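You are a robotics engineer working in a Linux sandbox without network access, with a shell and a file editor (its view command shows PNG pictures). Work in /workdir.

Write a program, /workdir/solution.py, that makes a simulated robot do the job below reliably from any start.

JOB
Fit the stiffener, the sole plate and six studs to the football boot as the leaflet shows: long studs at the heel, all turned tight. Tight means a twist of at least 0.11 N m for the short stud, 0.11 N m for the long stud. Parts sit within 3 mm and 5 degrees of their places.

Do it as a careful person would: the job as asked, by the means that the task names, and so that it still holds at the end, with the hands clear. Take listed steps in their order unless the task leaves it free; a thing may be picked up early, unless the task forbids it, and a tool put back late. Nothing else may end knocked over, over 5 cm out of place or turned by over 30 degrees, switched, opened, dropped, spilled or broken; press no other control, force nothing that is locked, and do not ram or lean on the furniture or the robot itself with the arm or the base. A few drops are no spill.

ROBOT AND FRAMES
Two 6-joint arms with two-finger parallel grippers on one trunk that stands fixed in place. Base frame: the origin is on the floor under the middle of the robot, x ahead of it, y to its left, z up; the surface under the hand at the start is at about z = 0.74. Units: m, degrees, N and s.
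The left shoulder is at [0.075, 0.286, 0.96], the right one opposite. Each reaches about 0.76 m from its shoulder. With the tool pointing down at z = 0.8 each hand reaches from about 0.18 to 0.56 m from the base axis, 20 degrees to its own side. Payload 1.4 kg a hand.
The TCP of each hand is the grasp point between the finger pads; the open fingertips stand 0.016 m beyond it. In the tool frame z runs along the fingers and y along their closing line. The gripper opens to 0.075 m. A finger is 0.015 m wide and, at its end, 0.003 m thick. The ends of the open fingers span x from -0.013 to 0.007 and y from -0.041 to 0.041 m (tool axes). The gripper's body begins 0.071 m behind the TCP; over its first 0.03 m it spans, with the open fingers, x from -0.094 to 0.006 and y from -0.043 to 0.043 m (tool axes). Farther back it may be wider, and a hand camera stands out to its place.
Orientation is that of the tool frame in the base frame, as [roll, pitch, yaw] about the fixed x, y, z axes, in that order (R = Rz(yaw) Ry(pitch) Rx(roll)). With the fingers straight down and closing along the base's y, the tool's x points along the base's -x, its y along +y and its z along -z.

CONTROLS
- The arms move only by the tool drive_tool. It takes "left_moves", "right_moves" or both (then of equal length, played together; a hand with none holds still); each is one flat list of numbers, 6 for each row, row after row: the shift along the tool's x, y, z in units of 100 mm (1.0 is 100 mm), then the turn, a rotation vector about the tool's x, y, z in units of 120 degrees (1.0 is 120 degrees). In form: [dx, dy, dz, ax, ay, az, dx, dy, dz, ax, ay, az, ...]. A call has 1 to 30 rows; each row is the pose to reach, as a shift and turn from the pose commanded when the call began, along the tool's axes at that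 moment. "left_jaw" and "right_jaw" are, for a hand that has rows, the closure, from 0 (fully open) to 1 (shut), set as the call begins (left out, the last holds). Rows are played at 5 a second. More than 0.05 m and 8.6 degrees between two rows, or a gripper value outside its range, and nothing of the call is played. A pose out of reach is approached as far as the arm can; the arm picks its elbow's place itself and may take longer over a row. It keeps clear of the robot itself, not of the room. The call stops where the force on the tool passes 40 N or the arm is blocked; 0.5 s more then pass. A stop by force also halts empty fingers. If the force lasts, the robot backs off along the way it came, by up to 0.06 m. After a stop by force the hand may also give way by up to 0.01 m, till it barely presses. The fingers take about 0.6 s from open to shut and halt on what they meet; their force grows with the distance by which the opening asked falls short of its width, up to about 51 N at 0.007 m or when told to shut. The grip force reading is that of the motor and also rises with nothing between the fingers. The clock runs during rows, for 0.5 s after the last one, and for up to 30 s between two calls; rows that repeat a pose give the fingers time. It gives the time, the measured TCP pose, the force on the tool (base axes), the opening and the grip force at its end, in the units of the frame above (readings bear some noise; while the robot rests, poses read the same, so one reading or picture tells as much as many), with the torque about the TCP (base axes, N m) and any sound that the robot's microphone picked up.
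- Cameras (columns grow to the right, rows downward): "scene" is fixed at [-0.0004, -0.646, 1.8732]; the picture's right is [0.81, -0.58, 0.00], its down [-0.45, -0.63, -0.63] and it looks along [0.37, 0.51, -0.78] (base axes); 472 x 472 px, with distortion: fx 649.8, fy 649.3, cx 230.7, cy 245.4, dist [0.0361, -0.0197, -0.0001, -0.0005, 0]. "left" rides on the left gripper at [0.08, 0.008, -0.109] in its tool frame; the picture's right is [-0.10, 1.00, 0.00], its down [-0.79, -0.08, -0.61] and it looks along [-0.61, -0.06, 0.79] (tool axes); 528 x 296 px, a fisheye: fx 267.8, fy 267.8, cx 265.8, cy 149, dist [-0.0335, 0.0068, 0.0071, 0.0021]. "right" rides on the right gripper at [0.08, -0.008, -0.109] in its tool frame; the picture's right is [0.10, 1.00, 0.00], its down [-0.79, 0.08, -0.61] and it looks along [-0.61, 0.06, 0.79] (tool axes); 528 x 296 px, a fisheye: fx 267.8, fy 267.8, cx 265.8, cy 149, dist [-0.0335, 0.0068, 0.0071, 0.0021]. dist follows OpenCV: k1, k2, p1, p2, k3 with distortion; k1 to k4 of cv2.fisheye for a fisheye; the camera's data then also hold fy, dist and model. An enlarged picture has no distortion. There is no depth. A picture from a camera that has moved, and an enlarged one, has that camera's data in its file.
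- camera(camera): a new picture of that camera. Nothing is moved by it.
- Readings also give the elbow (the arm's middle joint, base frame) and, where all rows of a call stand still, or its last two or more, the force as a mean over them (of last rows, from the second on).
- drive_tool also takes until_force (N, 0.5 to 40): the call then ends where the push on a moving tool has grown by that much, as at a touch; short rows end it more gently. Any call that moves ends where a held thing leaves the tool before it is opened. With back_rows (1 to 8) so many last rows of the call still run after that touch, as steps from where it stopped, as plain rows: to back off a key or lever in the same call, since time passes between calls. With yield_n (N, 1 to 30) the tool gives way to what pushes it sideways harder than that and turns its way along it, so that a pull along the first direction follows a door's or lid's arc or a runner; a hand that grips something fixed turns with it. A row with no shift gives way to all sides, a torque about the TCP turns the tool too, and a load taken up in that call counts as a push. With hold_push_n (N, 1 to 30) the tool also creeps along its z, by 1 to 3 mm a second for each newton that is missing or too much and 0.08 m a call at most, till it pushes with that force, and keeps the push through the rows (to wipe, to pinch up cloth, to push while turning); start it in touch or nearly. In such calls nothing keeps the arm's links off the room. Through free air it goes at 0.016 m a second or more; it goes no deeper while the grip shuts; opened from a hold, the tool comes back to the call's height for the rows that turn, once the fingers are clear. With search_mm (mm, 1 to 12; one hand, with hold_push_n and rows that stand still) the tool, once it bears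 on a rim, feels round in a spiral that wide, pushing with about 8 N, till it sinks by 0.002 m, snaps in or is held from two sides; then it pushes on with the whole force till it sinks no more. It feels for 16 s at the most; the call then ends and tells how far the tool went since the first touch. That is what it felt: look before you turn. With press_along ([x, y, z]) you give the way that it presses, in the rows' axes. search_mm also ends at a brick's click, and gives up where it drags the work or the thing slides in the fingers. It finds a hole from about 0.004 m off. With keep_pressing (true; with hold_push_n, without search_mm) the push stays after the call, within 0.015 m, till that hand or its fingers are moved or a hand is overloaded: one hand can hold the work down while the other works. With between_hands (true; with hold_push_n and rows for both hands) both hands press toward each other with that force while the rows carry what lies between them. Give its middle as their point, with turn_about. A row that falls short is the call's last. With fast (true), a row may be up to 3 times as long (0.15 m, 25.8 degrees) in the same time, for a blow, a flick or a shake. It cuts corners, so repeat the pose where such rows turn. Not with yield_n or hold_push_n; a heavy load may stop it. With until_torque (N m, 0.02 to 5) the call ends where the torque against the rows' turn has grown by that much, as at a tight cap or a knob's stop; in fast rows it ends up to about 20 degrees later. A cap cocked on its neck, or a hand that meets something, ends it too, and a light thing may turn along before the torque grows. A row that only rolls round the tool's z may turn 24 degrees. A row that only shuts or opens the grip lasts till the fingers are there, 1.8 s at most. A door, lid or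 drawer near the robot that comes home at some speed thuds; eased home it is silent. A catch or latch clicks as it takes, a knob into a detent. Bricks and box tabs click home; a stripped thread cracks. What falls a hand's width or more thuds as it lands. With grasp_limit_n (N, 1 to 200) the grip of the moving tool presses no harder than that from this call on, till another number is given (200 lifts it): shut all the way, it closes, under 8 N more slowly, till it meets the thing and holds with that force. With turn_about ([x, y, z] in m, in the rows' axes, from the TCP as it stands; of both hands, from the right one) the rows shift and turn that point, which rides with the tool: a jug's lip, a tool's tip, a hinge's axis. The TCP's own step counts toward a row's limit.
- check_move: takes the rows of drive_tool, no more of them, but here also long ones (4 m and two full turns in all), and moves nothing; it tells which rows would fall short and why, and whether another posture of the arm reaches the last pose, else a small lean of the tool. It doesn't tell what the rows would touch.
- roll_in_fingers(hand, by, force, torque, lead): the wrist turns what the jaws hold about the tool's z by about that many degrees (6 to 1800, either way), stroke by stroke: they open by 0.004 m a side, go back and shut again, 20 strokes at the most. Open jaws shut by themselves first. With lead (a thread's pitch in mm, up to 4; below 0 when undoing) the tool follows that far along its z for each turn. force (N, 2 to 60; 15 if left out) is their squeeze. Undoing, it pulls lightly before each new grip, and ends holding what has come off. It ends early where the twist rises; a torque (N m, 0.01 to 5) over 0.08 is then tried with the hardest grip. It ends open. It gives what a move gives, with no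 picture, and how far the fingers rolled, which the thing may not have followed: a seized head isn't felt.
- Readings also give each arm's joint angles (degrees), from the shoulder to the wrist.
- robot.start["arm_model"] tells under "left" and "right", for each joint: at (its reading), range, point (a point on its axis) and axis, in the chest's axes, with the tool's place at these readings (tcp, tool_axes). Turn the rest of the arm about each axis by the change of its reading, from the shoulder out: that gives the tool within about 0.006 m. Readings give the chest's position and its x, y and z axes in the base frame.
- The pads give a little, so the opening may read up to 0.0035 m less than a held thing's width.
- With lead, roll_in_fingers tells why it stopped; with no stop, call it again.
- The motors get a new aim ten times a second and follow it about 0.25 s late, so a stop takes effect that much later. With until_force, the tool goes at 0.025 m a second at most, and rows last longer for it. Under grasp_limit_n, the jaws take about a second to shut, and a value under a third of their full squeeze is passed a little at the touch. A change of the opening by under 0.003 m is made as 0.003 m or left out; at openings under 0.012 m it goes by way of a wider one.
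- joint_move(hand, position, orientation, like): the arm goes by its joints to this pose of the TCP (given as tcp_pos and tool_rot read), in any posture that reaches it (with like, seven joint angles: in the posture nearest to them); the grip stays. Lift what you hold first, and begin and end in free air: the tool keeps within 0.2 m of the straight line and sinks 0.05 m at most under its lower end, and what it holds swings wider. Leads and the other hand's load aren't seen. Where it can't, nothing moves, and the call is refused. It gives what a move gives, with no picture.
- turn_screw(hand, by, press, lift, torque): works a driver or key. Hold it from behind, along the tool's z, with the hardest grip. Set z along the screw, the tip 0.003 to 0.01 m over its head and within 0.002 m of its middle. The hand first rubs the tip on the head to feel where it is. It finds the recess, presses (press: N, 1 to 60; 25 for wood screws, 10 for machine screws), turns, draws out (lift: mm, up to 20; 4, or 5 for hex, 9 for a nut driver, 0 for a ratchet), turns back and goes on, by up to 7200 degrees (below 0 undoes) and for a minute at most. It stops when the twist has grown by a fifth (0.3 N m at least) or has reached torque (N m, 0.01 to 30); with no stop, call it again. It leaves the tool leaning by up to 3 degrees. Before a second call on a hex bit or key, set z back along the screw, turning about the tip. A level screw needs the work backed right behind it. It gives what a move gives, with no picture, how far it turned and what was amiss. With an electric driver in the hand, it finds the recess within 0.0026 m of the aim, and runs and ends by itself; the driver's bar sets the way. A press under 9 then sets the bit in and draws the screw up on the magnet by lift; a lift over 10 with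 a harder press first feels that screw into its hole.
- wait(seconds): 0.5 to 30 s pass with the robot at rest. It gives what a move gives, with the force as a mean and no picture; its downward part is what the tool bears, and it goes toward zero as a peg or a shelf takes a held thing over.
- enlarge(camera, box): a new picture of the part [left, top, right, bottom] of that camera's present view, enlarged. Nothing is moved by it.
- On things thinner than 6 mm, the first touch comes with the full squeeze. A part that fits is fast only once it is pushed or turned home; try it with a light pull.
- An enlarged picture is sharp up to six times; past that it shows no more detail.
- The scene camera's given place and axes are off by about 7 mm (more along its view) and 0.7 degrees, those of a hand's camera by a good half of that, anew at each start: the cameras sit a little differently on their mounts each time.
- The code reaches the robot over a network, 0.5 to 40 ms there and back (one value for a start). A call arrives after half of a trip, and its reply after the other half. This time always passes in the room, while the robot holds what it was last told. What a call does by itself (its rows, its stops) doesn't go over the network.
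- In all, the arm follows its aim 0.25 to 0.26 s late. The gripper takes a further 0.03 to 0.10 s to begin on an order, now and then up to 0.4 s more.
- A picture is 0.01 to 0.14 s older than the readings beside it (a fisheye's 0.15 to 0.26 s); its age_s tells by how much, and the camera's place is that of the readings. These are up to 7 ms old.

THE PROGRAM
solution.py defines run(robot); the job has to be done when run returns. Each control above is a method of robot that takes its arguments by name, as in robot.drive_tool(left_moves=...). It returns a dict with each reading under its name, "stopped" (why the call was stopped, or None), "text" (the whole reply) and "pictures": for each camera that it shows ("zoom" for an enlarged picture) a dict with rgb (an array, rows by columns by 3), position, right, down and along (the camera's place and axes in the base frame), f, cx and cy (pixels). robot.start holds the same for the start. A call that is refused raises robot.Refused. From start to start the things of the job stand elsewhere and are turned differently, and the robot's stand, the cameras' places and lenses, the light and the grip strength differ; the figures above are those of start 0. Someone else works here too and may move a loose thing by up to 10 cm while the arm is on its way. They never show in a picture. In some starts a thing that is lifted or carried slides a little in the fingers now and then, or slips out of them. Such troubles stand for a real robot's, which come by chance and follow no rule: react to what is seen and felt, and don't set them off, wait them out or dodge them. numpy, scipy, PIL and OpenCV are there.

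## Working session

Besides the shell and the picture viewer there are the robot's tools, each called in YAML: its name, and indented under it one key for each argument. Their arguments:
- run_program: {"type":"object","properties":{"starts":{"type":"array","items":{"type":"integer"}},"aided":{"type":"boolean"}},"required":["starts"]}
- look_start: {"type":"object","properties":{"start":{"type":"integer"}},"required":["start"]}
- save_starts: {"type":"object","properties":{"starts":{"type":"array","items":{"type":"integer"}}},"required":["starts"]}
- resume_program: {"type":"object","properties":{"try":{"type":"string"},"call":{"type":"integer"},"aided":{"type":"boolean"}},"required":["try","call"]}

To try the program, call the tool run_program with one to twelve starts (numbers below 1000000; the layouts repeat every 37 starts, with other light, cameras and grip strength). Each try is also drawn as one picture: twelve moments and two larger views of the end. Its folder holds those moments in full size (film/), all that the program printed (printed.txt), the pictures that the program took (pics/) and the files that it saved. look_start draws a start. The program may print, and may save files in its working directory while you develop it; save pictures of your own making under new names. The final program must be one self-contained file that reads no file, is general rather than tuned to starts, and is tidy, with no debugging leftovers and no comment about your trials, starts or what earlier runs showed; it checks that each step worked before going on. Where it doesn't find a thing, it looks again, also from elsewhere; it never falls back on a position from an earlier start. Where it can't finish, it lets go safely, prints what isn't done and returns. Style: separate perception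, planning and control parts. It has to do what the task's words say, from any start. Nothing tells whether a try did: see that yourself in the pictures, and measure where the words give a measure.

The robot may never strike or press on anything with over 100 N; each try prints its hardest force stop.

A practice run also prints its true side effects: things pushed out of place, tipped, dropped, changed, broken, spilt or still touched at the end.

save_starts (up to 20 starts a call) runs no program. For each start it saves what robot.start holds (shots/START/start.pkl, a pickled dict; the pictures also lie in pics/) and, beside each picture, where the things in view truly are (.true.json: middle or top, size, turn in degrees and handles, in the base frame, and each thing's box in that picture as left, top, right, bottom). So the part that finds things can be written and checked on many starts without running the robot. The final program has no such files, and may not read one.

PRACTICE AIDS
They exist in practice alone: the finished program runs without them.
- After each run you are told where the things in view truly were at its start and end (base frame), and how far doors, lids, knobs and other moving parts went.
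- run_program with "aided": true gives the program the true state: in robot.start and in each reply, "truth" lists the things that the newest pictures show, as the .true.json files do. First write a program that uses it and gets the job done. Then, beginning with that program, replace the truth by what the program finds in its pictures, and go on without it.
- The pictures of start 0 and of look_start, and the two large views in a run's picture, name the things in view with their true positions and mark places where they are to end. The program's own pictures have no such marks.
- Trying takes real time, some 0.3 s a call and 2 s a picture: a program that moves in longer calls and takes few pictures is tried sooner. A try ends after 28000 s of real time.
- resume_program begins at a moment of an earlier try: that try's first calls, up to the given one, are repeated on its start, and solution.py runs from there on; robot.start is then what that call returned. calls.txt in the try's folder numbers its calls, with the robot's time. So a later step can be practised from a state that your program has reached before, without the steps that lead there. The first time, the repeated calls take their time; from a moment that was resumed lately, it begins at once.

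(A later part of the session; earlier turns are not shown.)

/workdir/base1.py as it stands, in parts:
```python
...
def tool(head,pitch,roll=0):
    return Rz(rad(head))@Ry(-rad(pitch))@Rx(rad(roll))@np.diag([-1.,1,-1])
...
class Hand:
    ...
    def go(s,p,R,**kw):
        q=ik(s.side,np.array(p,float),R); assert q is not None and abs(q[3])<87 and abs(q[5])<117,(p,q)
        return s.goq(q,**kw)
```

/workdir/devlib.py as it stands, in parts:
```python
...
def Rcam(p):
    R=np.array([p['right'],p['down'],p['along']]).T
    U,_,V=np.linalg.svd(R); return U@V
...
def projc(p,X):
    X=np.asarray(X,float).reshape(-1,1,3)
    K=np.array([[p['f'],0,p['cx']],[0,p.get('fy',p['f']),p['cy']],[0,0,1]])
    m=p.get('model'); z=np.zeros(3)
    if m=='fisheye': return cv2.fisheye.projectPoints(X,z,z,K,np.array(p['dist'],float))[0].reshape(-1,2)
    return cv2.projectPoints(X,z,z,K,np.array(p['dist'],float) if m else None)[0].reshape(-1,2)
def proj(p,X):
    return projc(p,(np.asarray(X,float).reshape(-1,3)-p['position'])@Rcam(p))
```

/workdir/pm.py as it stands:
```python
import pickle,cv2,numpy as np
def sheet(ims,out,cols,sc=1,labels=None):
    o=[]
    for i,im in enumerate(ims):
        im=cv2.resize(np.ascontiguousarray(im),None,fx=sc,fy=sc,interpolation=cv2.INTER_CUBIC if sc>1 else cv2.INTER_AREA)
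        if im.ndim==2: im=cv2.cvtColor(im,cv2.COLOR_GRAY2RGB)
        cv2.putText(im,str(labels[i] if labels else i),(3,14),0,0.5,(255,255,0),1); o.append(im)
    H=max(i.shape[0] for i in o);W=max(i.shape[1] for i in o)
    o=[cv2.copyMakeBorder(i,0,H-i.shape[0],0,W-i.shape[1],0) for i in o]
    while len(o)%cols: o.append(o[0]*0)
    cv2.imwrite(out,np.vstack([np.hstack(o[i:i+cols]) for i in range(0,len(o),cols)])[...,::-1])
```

View /workdir/v/b.png

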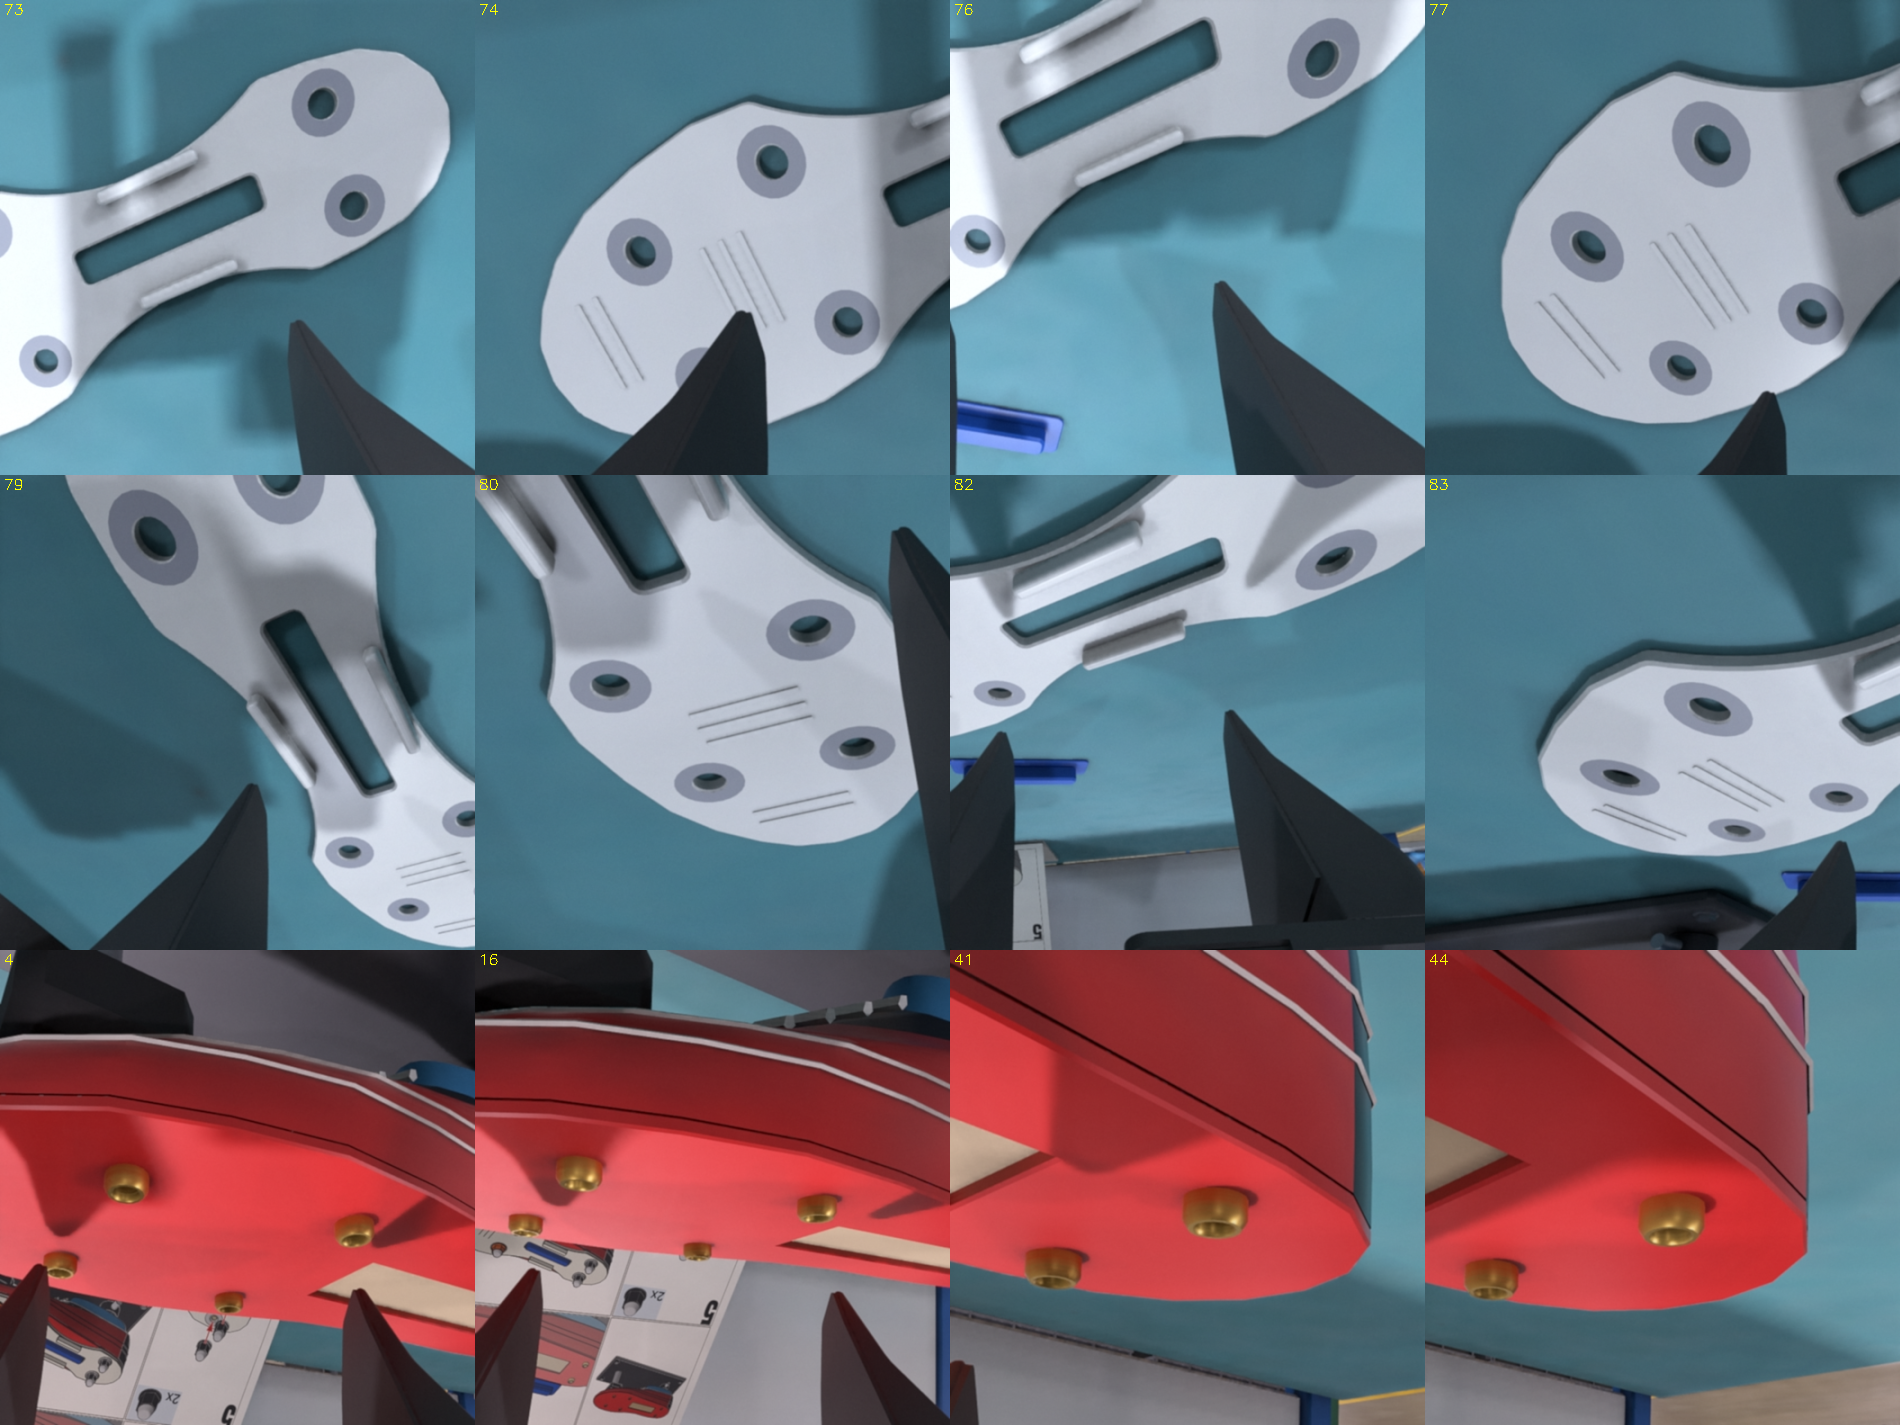

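```bash
cd /workdir; cat devlib.py base1.py > solution.py; cat >> solution.py <<'E'
PICS=[]
def run(robot):
    H=Hand(robot,'right'); L=Hand(robot,'left')
    sc=robot.start['pictures']['scene']
    H.go([0.12,-0.53,1.0],tool(-75,0)); L.go([0.12,0.53,1.0],tool(75,0))
    r=robot.camera(camera='scene'); T={t['name']:t for t in r['truth']}
    PICS.append(dict(pic=r['pictures']['scene'],tag='scene',truth=r['truth']))
    def z(c,half,tag):
        uv=proj(sc,[c])[0]; w=max(40,sc['f']*half/np.linalg.norm(np.array(c)-sc['position'])); uv=np.clip(uv,w,472-w)
        r=robot.enlarge(camera='scene',box=[int(uv[0]-w),int(uv[1]-w),int(uv[0]+w),int(uv[1]+w)])
        PICS.append(dict(pic=r['pictures']['zoom'],tag=tag,truth=r['truth']))
    z([.53,0,.858],.16,'boot'); z([.53,.06,.858],.08,'heel')
    for n,h in (('sole plate',.155),('stiffener',.06),('stud block',.1)):
        if n in T: z(T[n]['centre'],h,n)
    pickle.dump(PICS,open('pics.pkl','wb'))
E
```

```text
(no output)
```

run_program:
  starts: [20,30,35,23,31,21,13,14]
  aided: true

```text
start 20: the program ran to its end; ended at 6 s after 7 calls; force stops 0; side effects: none; picture: runs/009_start20/film.png
truly, at the start (base frame, m): stiffener middle [0.597, 0.186, 0.746], turned -106.0 degrees; sole plate middle [0.452, 0.31, 0.746], turned -68.0 degrees; short stud middle [0.421, -0.276, 0.763], turned -60.0 degrees; short stud middle [0.471, -0.362, 0.763], turned -60.0 degrees; short stud middle [0.464, -0.25, 0.763], turned -60.0 degrees; short stud middle [0.489, -0.294, 0.763], turned -60.0 degrees; long stud middle [0.446, -0.319, 0.765], turned -60.0 degrees; long stud middle [0.515, -0.337, 0.765], turned -60.0 degrees; stud block middle [0.468, -0.306, 0.749], turned -60.0 degrees
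truly, at the end (base frame, m): stiffener middle [0.597, 0.186, 0.746], turned -106.0 degrees; sole plate middle [0.452, 0.31, 0.746], turned -68.0 degrees; short stud middle [0.421, -0.276, 0.763], turned -60.0 degrees; short stud middle [0.471, -0.362, 0.763], turned -60.0 degrees; short stud middle [0.464, -0.25, 0.763], turned -60.0 degrees; short stud middle [0.489, -0.294, 0.763], turned -60.0 degrees; long stud middle [0.446, -0.319, 0.765], turned -60.0 degrees; long stud middle [0.515, -0.337, 0.765], turned -60.0 degrees

start 30: the program ran to its end; ended at 6 s after 7 calls; force stops 0; side effects: none; picture: runs/009_start30/film.png
truly, at the start (base frame, m): stiffener middle [0.566, 0.336, 0.746], turned -75.0 degrees; sole plate middle [0.382, 0.299, 0.746], turned -64.0 degrees; short stud middle [0.392, -0.106, 0.763], turned -121.0 degrees; short stud middle [0.34, -0.191, 0.763], turned -121.0 degrees; short stud middle [0.435, -0.132, 0.763], turned -121.0 degrees; short stud middle [0.409, -0.174, 0.763], turned -121.0 degrees; long stud middle [0.366, -0.148, 0.765], turned -121.0 degrees; long stud middle [0.383, -0.217, 0.765], turned -121.0 degrees; stud block middle [0.387, -0.161, 0.749], turned -121.0 degrees
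truly, at the end (base frame, m): stiffener middle [0.566, 0.336, 0.746], turned -75.0 degrees; sole plate middle [0.382, 0.299, 0.746], turned -64.0 degrees; short stud middle [0.392, -0.106, 0.763], turned -121.0 degrees; short stud middle [0.34, -0.191, 0.763], turned -121.0 degrees; short stud middle [0.435, -0.132, 0.763], turned -121.0 degrees; short stud middle [0.409, -0.174, 0.763], turned -121.0 degrees; long stud middle [0.366, -0.148, 0.765], turned -121.0 degrees; long stud middle [0.383, -0.217, 0.765], turned -121.0 degrees

start 35: the program ran to its end; ended at 6 s after 7 calls; force stops 0; side effects: none; picture: runs/009_start35/film.png
truly, at the start (base frame, m): stiffener middle [0.665, 0.306, 0.746], turned -78.0 degrees; sole plate middle [0.448, 0.287, 0.746], turned -71.0 degrees; short stud middle [0.491, -0.259, 0.763], turned -57.0 degrees; short stud middle [0.546, -0.342, 0.763], turned -57.0 degrees; short stud middle [0.533, -0.231, 0.763], turned -57.0 degrees; short stud middle [0.56, -0.273, 0.763], turned -57.0 degrees; long stud middle [0.519, -0.301, 0.765], turned -57.0 degrees; long stud middle [0.588, -0.315, 0.765], turned -57.0 degrees; stud block middle [0.54, -0.287, 0.749], turned -57.0 degrees
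truly, at the end (base frame, m): stiffener middle [0.665, 0.306, 0.746], turned -78.0 degrees; sole plate middle [0.448, 0.287, 0.746], turned -71.0 degrees; short stud middle [0.491, -0.259, 0.763], turned -57.0 degrees; short stud middle [0.546, -0.342, 0.763], turned -57.0 degrees; short stud middle [0.533, -0.231, 0.763], turned -57.0 degrees; short stud middle [0.56, -0.273, 0.763], turned -57.0 degrees; long stud middle [0.519, -0.301, 0.765], turned -57.0 degrees; long stud middle [0.588, -0.315, 0.765], turned -57.0 degrees

start 23: the program ran to its end; ended at 6 s after 7 calls; force stops 0; side effects: none; picture: runs/009_start23/film.png
truly, at the start (base frame, m): stiffener middle [0.642, 0.217, 0.746], turned -72.0 degrees; sole plate middle [0.424, 0.234, 0.746], turned -114.0 degrees; short stud middle [0.489, -0.255, 0.763], turned -81.0 degrees; short stud middle [0.504, -0.354, 0.763], turned -81.0 degrees; short stud middle [0.538, -0.248, 0.763], turned -81.0 degrees; short stud middle [0.546, -0.297, 0.763], turned -81.0 degrees; long stud middle [0.496, -0.305, 0.765], turned -81.0 degrees; long stud middle [0.553, -0.347, 0.765], turned -81.0 degrees
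truly, at the end (base frame, m): stiffener middle [0.642, 0.217, 0.746], turned -72.0 degrees; sole plate middle [0.424, 0.234, 0.746], turned -114.0 degrees; short stud middle [0.489, -0.255, 0.763], turned -81.0 degrees; short stud middle [0.504, -0.354, 0.763], turned -81.0 degrees; short stud middle [0.538, -0.248, 0.763], turned -81.0 degrees; short stud middle [0.546, -0.297, 0.763], turned -81.0 degrees; long stud middle [0.496, -0.305, 0.765], turned -81.0 degrees; long stud middle [0.553, -0.347, 0.765], turned -81.0 degrees

start 31: the program ran to its end; ended at 7 s after 7 calls; force stops 0; side effects: none; picture: runs/009_start31/film.png
truly, at the start (base frame, m): stiffener middle [0.626, 0.314, 0.746], turned -84.0 degrees; sole plate middle [0.466, 0.276, 0.746], turned -107.0 degrees; short stud middle [0.449, -0.198, 0.763], turned -112.0 degrees; short stud middle [0.412, -0.291, 0.763], turned -112.0 degrees; short stud middle [0.495, -0.217, 0.763], turned -112.0 degrees; short stud middle [0.477, -0.263, 0.763], turned -112.0 degrees; long stud middle [0.43, -0.244, 0.765], turned -112.0 degrees; long stud middle [0.458, -0.309, 0.765], turned -112.0 degrees; stud block middle [0.453, -0.254, 0.749], turned -112.0 degrees
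truly, at the end (base frame, m): stiffener middle [0.626, 0.314, 0.746], turned -84.0 degrees; sole plate middle [0.466, 0.276, 0.746], turned -107.0 degrees; short stud middle [0.449, -0.198, 0.763], turned -112.0 degrees; short stud middle [0.412, -0.291, 0.763], turned -112.0 degrees; short stud middle [0.495, -0.217, 0.763], turned -112.0 degrees; short stud middle [0.477, -0.263, 0.763], turned -112.0 degrees; long stud middle [0.43, -0.244, 0.765], turned -112.0 degrees; long stud middle [0.458, -0.309, 0.765], turned -112.0 degrees

start 21: the program ran to its end; ended at 7 s after 7 calls; force stops 0; side effects: none; picture: runs/009_start21/film.png
truly, at the start (base frame, m): stiffener middle [0.563, 0.313, 0.746], turned -108.0 degrees; sole plate middle [0.432, 0.203, 0.746], turned -103.0 degrees; short stud middle [0.368, -0.184, 0.763], turned -63.0 degrees; short stud middle [0.414, -0.273, 0.763], turned -63.0 degrees; short stud middle [0.413, -0.161, 0.763], turned -63.0 degrees; short stud middle [0.436, -0.206, 0.763], turned -63.0 degrees; long stud middle [0.391, -0.229, 0.765], turned -63.0 degrees; long stud middle [0.459, -0.25, 0.765], turned -63.0 degrees; stud block middle [0.413, -0.217, 0.749], turned -63.0 degrees
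truly, at the end (base frame, m): stiffener middle [0.563, 0.313, 0.746], turned -108.0 degrees; sole plate middle [0.432, 0.203, 0.746], turned -103.0 degrees; short stud middle [0.368, -0.184, 0.763], turned -63.0 degrees; short stud middle [0.414, -0.273, 0.763], turned -63.0 degrees; short stud middle [0.413, -0.161, 0.763], turned -63.0 degrees; short stud middle [0.436, -0.206, 0.763], turned -63.0 degrees; long stud middle [0.391, -0.229, 0.765], turned -63.0 degrees; long stud middle [0.459, -0.25, 0.765], turned -63.0 degrees

start 13: the program ran to its end; ended at 7 s after 7 calls; force stops 0; side effects: none; picture: runs/009_start13/film.png
truly, at the start (base frame, m): stiffener middle [0.658, 0.292, 0.746], turned -120.0 degrees; sole plate middle [0.456, 0.281, 0.746], turned -92.0 degrees; short stud middle [0.488, -0.202, 0.763], turned -96.0 degrees; short stud middle [0.478, -0.301, 0.763], turned -96.0 degrees; short stud middle [0.537, -0.207, 0.763], turned -96.0 degrees; short stud middle [0.532, -0.256, 0.763], turned -96.0 degrees; long stud middle [0.483, -0.251, 0.765], turned -96.0 degrees; long stud middle [0.527, -0.306, 0.765], turned -96.0 degrees; stud block middle [0.507, -0.254, 0.749], turned -96.0 degrees
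truly, at the end (base frame, m): stiffener middle [0.658, 0.292, 0.746], turned -120.0 degrees; sole plate middle [0.456, 0.281, 0.746], turned -92.0 degrees; short stud middle [0.488, -0.202, 0.763], turned -96.0 degrees; short stud middle [0.478, -0.301, 0.763], turned -96.0 degrees; short stud middle [0.537, -0.207, 0.763], turned -96.0 degrees; short stud middle [0.532, -0.256, 0.763], turned -96.0 degrees; long stud middle [0.483, -0.251, 0.765], turned -96.0 degrees; long stud middle [0.527, -0.306, 0.765], turned -96.0 degrees

start 14: the program ran to its end; ended at 6 s after 7 calls; force stops 0; side effects: none; picture: runs/009_start14/film.png
truly, at the start (base frame, m): stiffener middle [0.646, 0.278, 0.746], turned -72.0 degrees; sole plate middle [0.375, 0.227, 0.746], turned -104.0 degrees; short stud middle [0.43, -0.244, 0.763], turned -87.0 degrees; short stud middle [0.435, -0.344, 0.763], turned -87.0 degrees; short stud middle [0.48, -0.242, 0.763], turned -87.0 degrees; short stud middle [0.483, -0.292, 0.763], turned -87.0 degrees; long stud middle [0.433, -0.294, 0.765], turned -87.0 degrees; long stud middle [0.485, -0.342, 0.765], turned -87.0 degrees; stud block middle [0.458, -0.293, 0.749], turned -87.0 degrees
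truly, at the end (base frame, m): stiffener middle [0.646, 0.278, 0.746], turned -72.0 degrees; sole plate middle [0.375, 0.227, 0.746], turned -104.0 degrees; short stud middle [0.43, -0.244, 0.763], turned -87.0 degrees; short stud middle [0.435, -0.344, 0.763], turned -87.0 degrees; short stud middle [0.48, -0.242, 0.763], turned -87.0 degrees; short stud middle [0.483, -0.292, 0.763], turned -87.0 degrees; long stud middle [0.433, -0.294, 0.765], turned -87.0 degrees; long stud middle [0.485, -0.342, 0.765], turned -87.0 degrees
```

```bash
cd /workdir; cat > rect.py <<'E'
from devlib import *
from pm import sheet
def rectify(p,c,yaw,z,hx,hy,res):
    xs=np.arange(-hx,hx,res)+res/2; ys=np.arange(hy,-hy,-res)-res/2
    X,Y=np.meshgrid(xs,ys); a=np.radians(yaw)
    P=np.stack([c[0]+X*np.cos(a)-Y*np.sin(a),c[1]+X*np.sin(a)+Y*np.cos(a),X*0+z],-1).reshape(-1,3)
    C=(P-p['position'])@Rcam(p)
    if p.get('model'): uv=projc(p,C)
    else: uv=np.c_[p['cx']+p['f']*C[:,0]/C[:,2],p['cy']+p['f']*C[:,1]/C[:,2]]
    uv=uv.reshape(X.shape+(2,)).astype(np.float32)
    return cv2.remap(p['rgb'],uv[...,0],uv[...,1],cv2.INTER_CUBIC)
E
python3 - <<'E'
import sys; sys.path.insert(0,'/workdir')
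from rect import *
ims=[];lab=[]
for s in (20,30,35,23,31,21,13,14):
    P=pickle.load(open(f'runs/009_start{s}/pics.pkl','rb'))
    T={t['name']:t for t in P[0]['truth']}
    for e in P:
        if e['tag']=='boot': ims.append(rectify(e['pic'],[.53,0],-90,.858,.16,.07,.0005)); lab.append(s)
        if e['tag']=='sole plate': t=T['sole plate']; ims.append(rectify(e['pic'],t['centre'],t['yaw'],.743,.16,.07,.0005)); lab.append(s)
sheet(ims,'v/a.png',2,0.9,lab)
E
```

```text
(no output)
```

View /workdir/v/a.png

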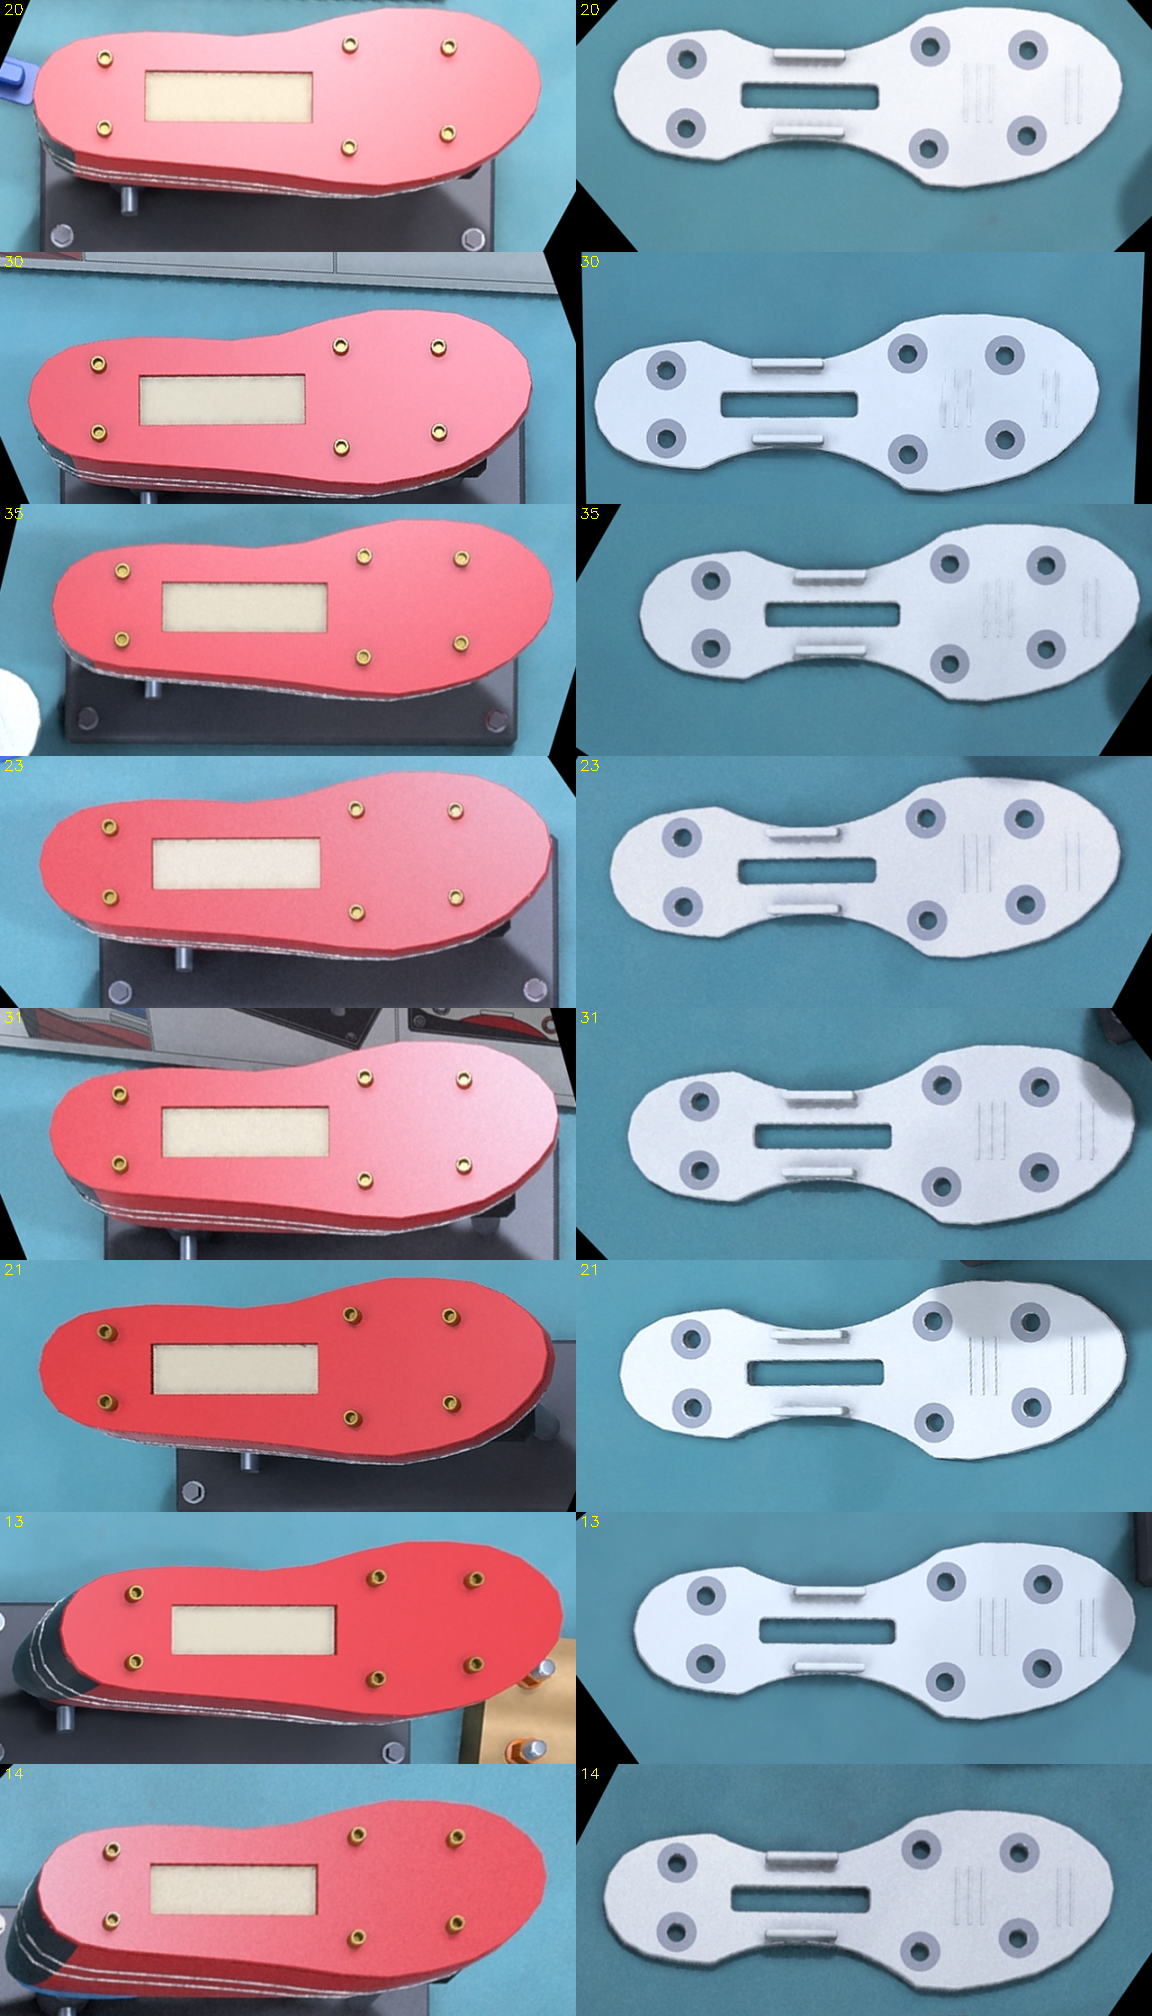

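```bash
cd /workdir; cat > geo1.py <<'E'
from rect import *
from scipy.ndimage import map_coordinates, gaussian_filter1d
from scipy.optimize import least_squares
np.set_printoptions(precision=2,suppress=True,linewidth=200)
res=.0002
def circ(g,c,r,pol,rng=6):
    c=np.array(c,float)
    for it in range(3):
        a=np.linspace(0,2*np.pi,60,endpoint=False); d=np.c_[np.cos(a),np.sin(a)]
        t=np.arange(-rng,rng+.01,.25)
        P=c+d[:,None]*(r+t)[None,:,None]
        pr=gaussian_filter1d(map_coordinates(g,[P[...,1],P[...,0]],order=1),4,order=1,axis=1,mode='nearest')*pol
        E=c+d*(r+t[pr.argmax(1)])[:,None]
        x=least_squares(lambda x:np.linalg.norm(E-x[:2],axis=1)-x[2],[*c,r],loss='cauchy',f_scale=.5).x; c=x[:2]; r=x[2]
    return c,r
W0=np.array([[-100,19],[-100,-19],[35,28],[35,-28],[89,23.5],[89,-23.5]])
def sim(A,B):
    M,_=cv2.estimateAffinePartial2D(A.astype(np.float32),B.astype(np.float32),method=cv2.LMEDS); return M
acc=[];accb=[];Ws=[]
for s in (20,30,35,23,31,21,13,14):
    P=pickle.load(open(f'runs/009_start{s}/pics.pkl','rb'))
    T={t['name']:t for t in P[0]['truth']}
    e=[e for e in P if e['tag']=='sole plate'][0]; t=T['sole plate']
    im=rectify(e['pic'],t['centre'],t['yaw'],.743,.165,.07,res); g=im[...,0].astype(float)
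    m=(g>g.max()*.55).astype(np.uint8); n,l,st,c=cv2.connectedComponentsWithStats(m); k=1+st[1:,4].argmax()
    c0=st[k,:2]+st[k,2:4]/2
    C=[circ(g,c0+w*[5,-5],55,1,12) for w in W0]; C=[circ(g,c,r,1,4) for c,r in C]
    W=np.array([(c-c0)*[.2,-.2] for c,r in C]); sc=st[k,2]*.2
    hole=[circ(g,c,24,1)[1]*.4 for c,r in C]
    a=np.arctan2(*(W[2:].mean(0)-W[:2].mean(0))[::-1]); W=W@np.array([[np.cos(a),-np.sin(a)],[np.sin(a),np.cos(a)]])
    Ws.append(W)
    print(s,sc,st[k,3]*.2,W.ravel(),np.mean([r for c,r in C])*.4,np.mean(hole),'off',(c0-[825,350])*[.2,-.2])
    M=sim(np.array([c for c,r in C]),W0*[5,-5]+[750,300]); acc.append(cv2.warpAffine(im,M,(1500,600)).astype(float))
print(np.mean(Ws,0))
cv2.imwrite('v/plate_mean.png',np.mean(acc,0)[...,::-1].astype(np.uint8))
E
python3 geo1.py
```

```text
20 282.6 100.0 [-100.91   20.55 -101.22  -17.93   34.27   28.19   33.67  -28.5    88.7    26.58   88.14  -21.03] 22.368685589846542 10.297874542685529 off [ 2.3 16.2]
30 280.40000000000003 98.4 [-100.36   19.29 -100.76  -18.65   33.88   26.79   33.3   -29.08   87.93   25.23   87.43  -21.67] 22.20682714095634 10.367033740059338 off [ -9.4 -13.6]
35 277.8 98.0 [-99.18  19.07 -99.69 -18.61  33.6   26.57  32.9  -29.    87.14  24.99  86.53 -21.65] 21.97644485548684 10.002486322356058 off [14.3  9.8]
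23 283.8 100.2 [-101.57   18.87 -101.85  -19.62   34.13   26.5    33.66  -30.19   88.78   24.89   88.36  -22.7 ] 22.405131089201873 10.257173784234245 off [0.7 8.1]
31 281.40000000000003 99.60000000000001 [-100.79   19.59 -101.31  -18.67   33.89   27.18   33.15  -29.19   88.16   25.61   87.53  -21.75] 22.299121884248265 10.190424329400921 off [ 9.5 -0.4]
21 281.2 99.2 [-100.97   19.   -101.07  -19.25   33.52   26.62   33.31  -29.79   87.75   25.02   87.54  -22.35] 22.278869759224698 10.236779231048546 off [5.  8.8]
13 278.6 98.0 [-99.1   19.75 -99.56 -18.03  34.3   27.26  33.62 -28.45  87.98  25.69  87.44 -21.08] 22.084002646408226 10.278182896219404 off [11.5  4. ]
14 283.0 99.60000000000001 [-100.91   20.35 -101.25  -18.04   34.63   27.98   34.13  -28.6    89.19   26.35   88.77  -21.11] 22.396814494493746 10.323968732592034 off [-2.9 -5.4]
[[-100.47   19.56]
 [-100.84  -18.6 ]
 [  34.03   27.14]
 [  33.47  -29.1 ]
 [  88.2    25.55]
 [  87.72  -21.67]]
```

```bash
cd /workdir; sed -i 's/^W0=.*/W0=np.array([[-100,19],[-100,-19],[34,28],[34,-28],[88,27],[88,-20.]])/' geo1.py; cat >> geo1.py <<'E'
    
for s,off in ((20,0),(30,0),(35,0),(23,0),(31,0),(21,0),(13,0),(14,0)):
    P=pickle.load(open(f'runs/009_start{s}/pics.pkl','rb'))
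    e=[e for e in P if e['tag']=='boot'][0]
    im=rectify(e['pic'],[.535,0],-90,.858,.165,.075,res); f=im.astype(float)
    g=(f[...,1]-f[...,2])/(f[...,0]+20)
    cream=((f[...,1]>.85*f[...,0])&(f[...,0]>f[...,2]+8)&(f[...,1]>130)).astype(np.uint8)
    n,l,st,c=cv2.connectedComponentsWithStats(cv2.morphologyEx(cream,cv2.MORPH_OPEN,np.ones((9,9)))); k=1+st[1:,4].argmax(); c0=c[k]+[33*5,0]
    C=[circ(g,c0+w*[5,-5],20,-1,14) for w in W0]; C=[circ(g,c,r,-1,4) for c,r in C]
    A=np.array([c for c,r in C]); M=sim(A,W0*[5,-5]+[750,300])
    k=np.hypot(M[0,0],M[0,1]); cam=e['pic']['position']
    print(s,'scale',round(k,4),'z',round(cam[2]-(cam[2]-.858)*k,4),'rot',np.degrees(np.arctan2(M[0,1],M[0,0])).round(2),'res',((A@M[:,:2].T+M[:,2]-[750,300])/[5,-5]-W0).ravel(),np.mean([r for c,r in C])*.4,'c',(c0-[825,375])*[.2,-.2])
    accb.append(cv2.warpAffine(im,M,(1500,600)).astype(float))
a=np.mean(acc,0).astype(np.uint8); b=np.mean(accb,0).astype(np.uint8)
np.save('plate_mean.npy',a); np.save('boot_mean.npy',b)
o=np.vstack([a,b]).copy()
for x in range(0,1500,50): cv2.line(o,(x,590),(x,610),(0,0,0)); cv2.putText(o,str((x-750)//5),(x-10,625),0,.4,(255,255,0))
cv2.imwrite('v/a.png',o[...,::-1])
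E
python3 geo1.py | tail -8
```

```text
20 scale 0.9861 z 0.8714 rot 0.55 res [ 0.07  0.16  0.06 -0.16 -0.06  0.16 -0.01 -0.21  0.06  0.13 -0.13 -0.08] 7.921192254785883 c [-0.09 10.94]
30 scale 0.9957 z 0.8637 rot -0.27 res [-0.02 -0.07  0.03  0.04 -0.01  0.14 -0.11 -0.1   0.09 -0.18  0.02  0.18] 7.811104594588352 c [ -3.58 -17.29]
35 scale 0.9997 z 0.8584 rot 0.36 res [ 0.1  -0.02 -0.09 -0.07  0.22  0.   -0.19  0.02  0.01  0.08 -0.04 -0.01] 7.499609203034159 c [8.84 7.46]
23 scale 0.98 z 0.8781 rot -0.3 res [ 0.02  0.06  0.03 -0.   -0.13  0.07  0.12 -0.09 -0.05  0.07  0.   -0.1 ] 7.845806269555438 c [4.36 5.11]
31 scale 0.9848 z 0.8726 rot -0.09 res [ 0.04 -0.02 -0.04 -0.01  0.04  0.04 -0.02 -0.09  0.1   0.01 -0.13  0.07] 8.09602001627712 c [ 9.41 -4.09]
21 scale 0.9859 z 0.869 rot -0.19 res [-0.04  0.16  0.12 -0.14 -0.02  0.12  0.12 -0.32  0.22  0.13 -0.41  0.04] 8.94163687094033 c [3.68 4.39]
13 scale 0.9976 z 0.86 rot 0.16 res [ 0.13 -0.04 -0.15 -0.05  0.09 -0.04 -0.05  0.05  0.14  0.02 -0.15  0.05] 8.813186160436748 c [13.6  -0.61]
14 scale 0.9834 z 0.8764 rot 0.22 res [ 0.03 -0.06 -0.04 -0.01  0.18  0.06 -0.06 -0.01 -0.    0.07 -0.1  -0.06] 8.58806393512739 c [ 2.36 -5.1 ]
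```

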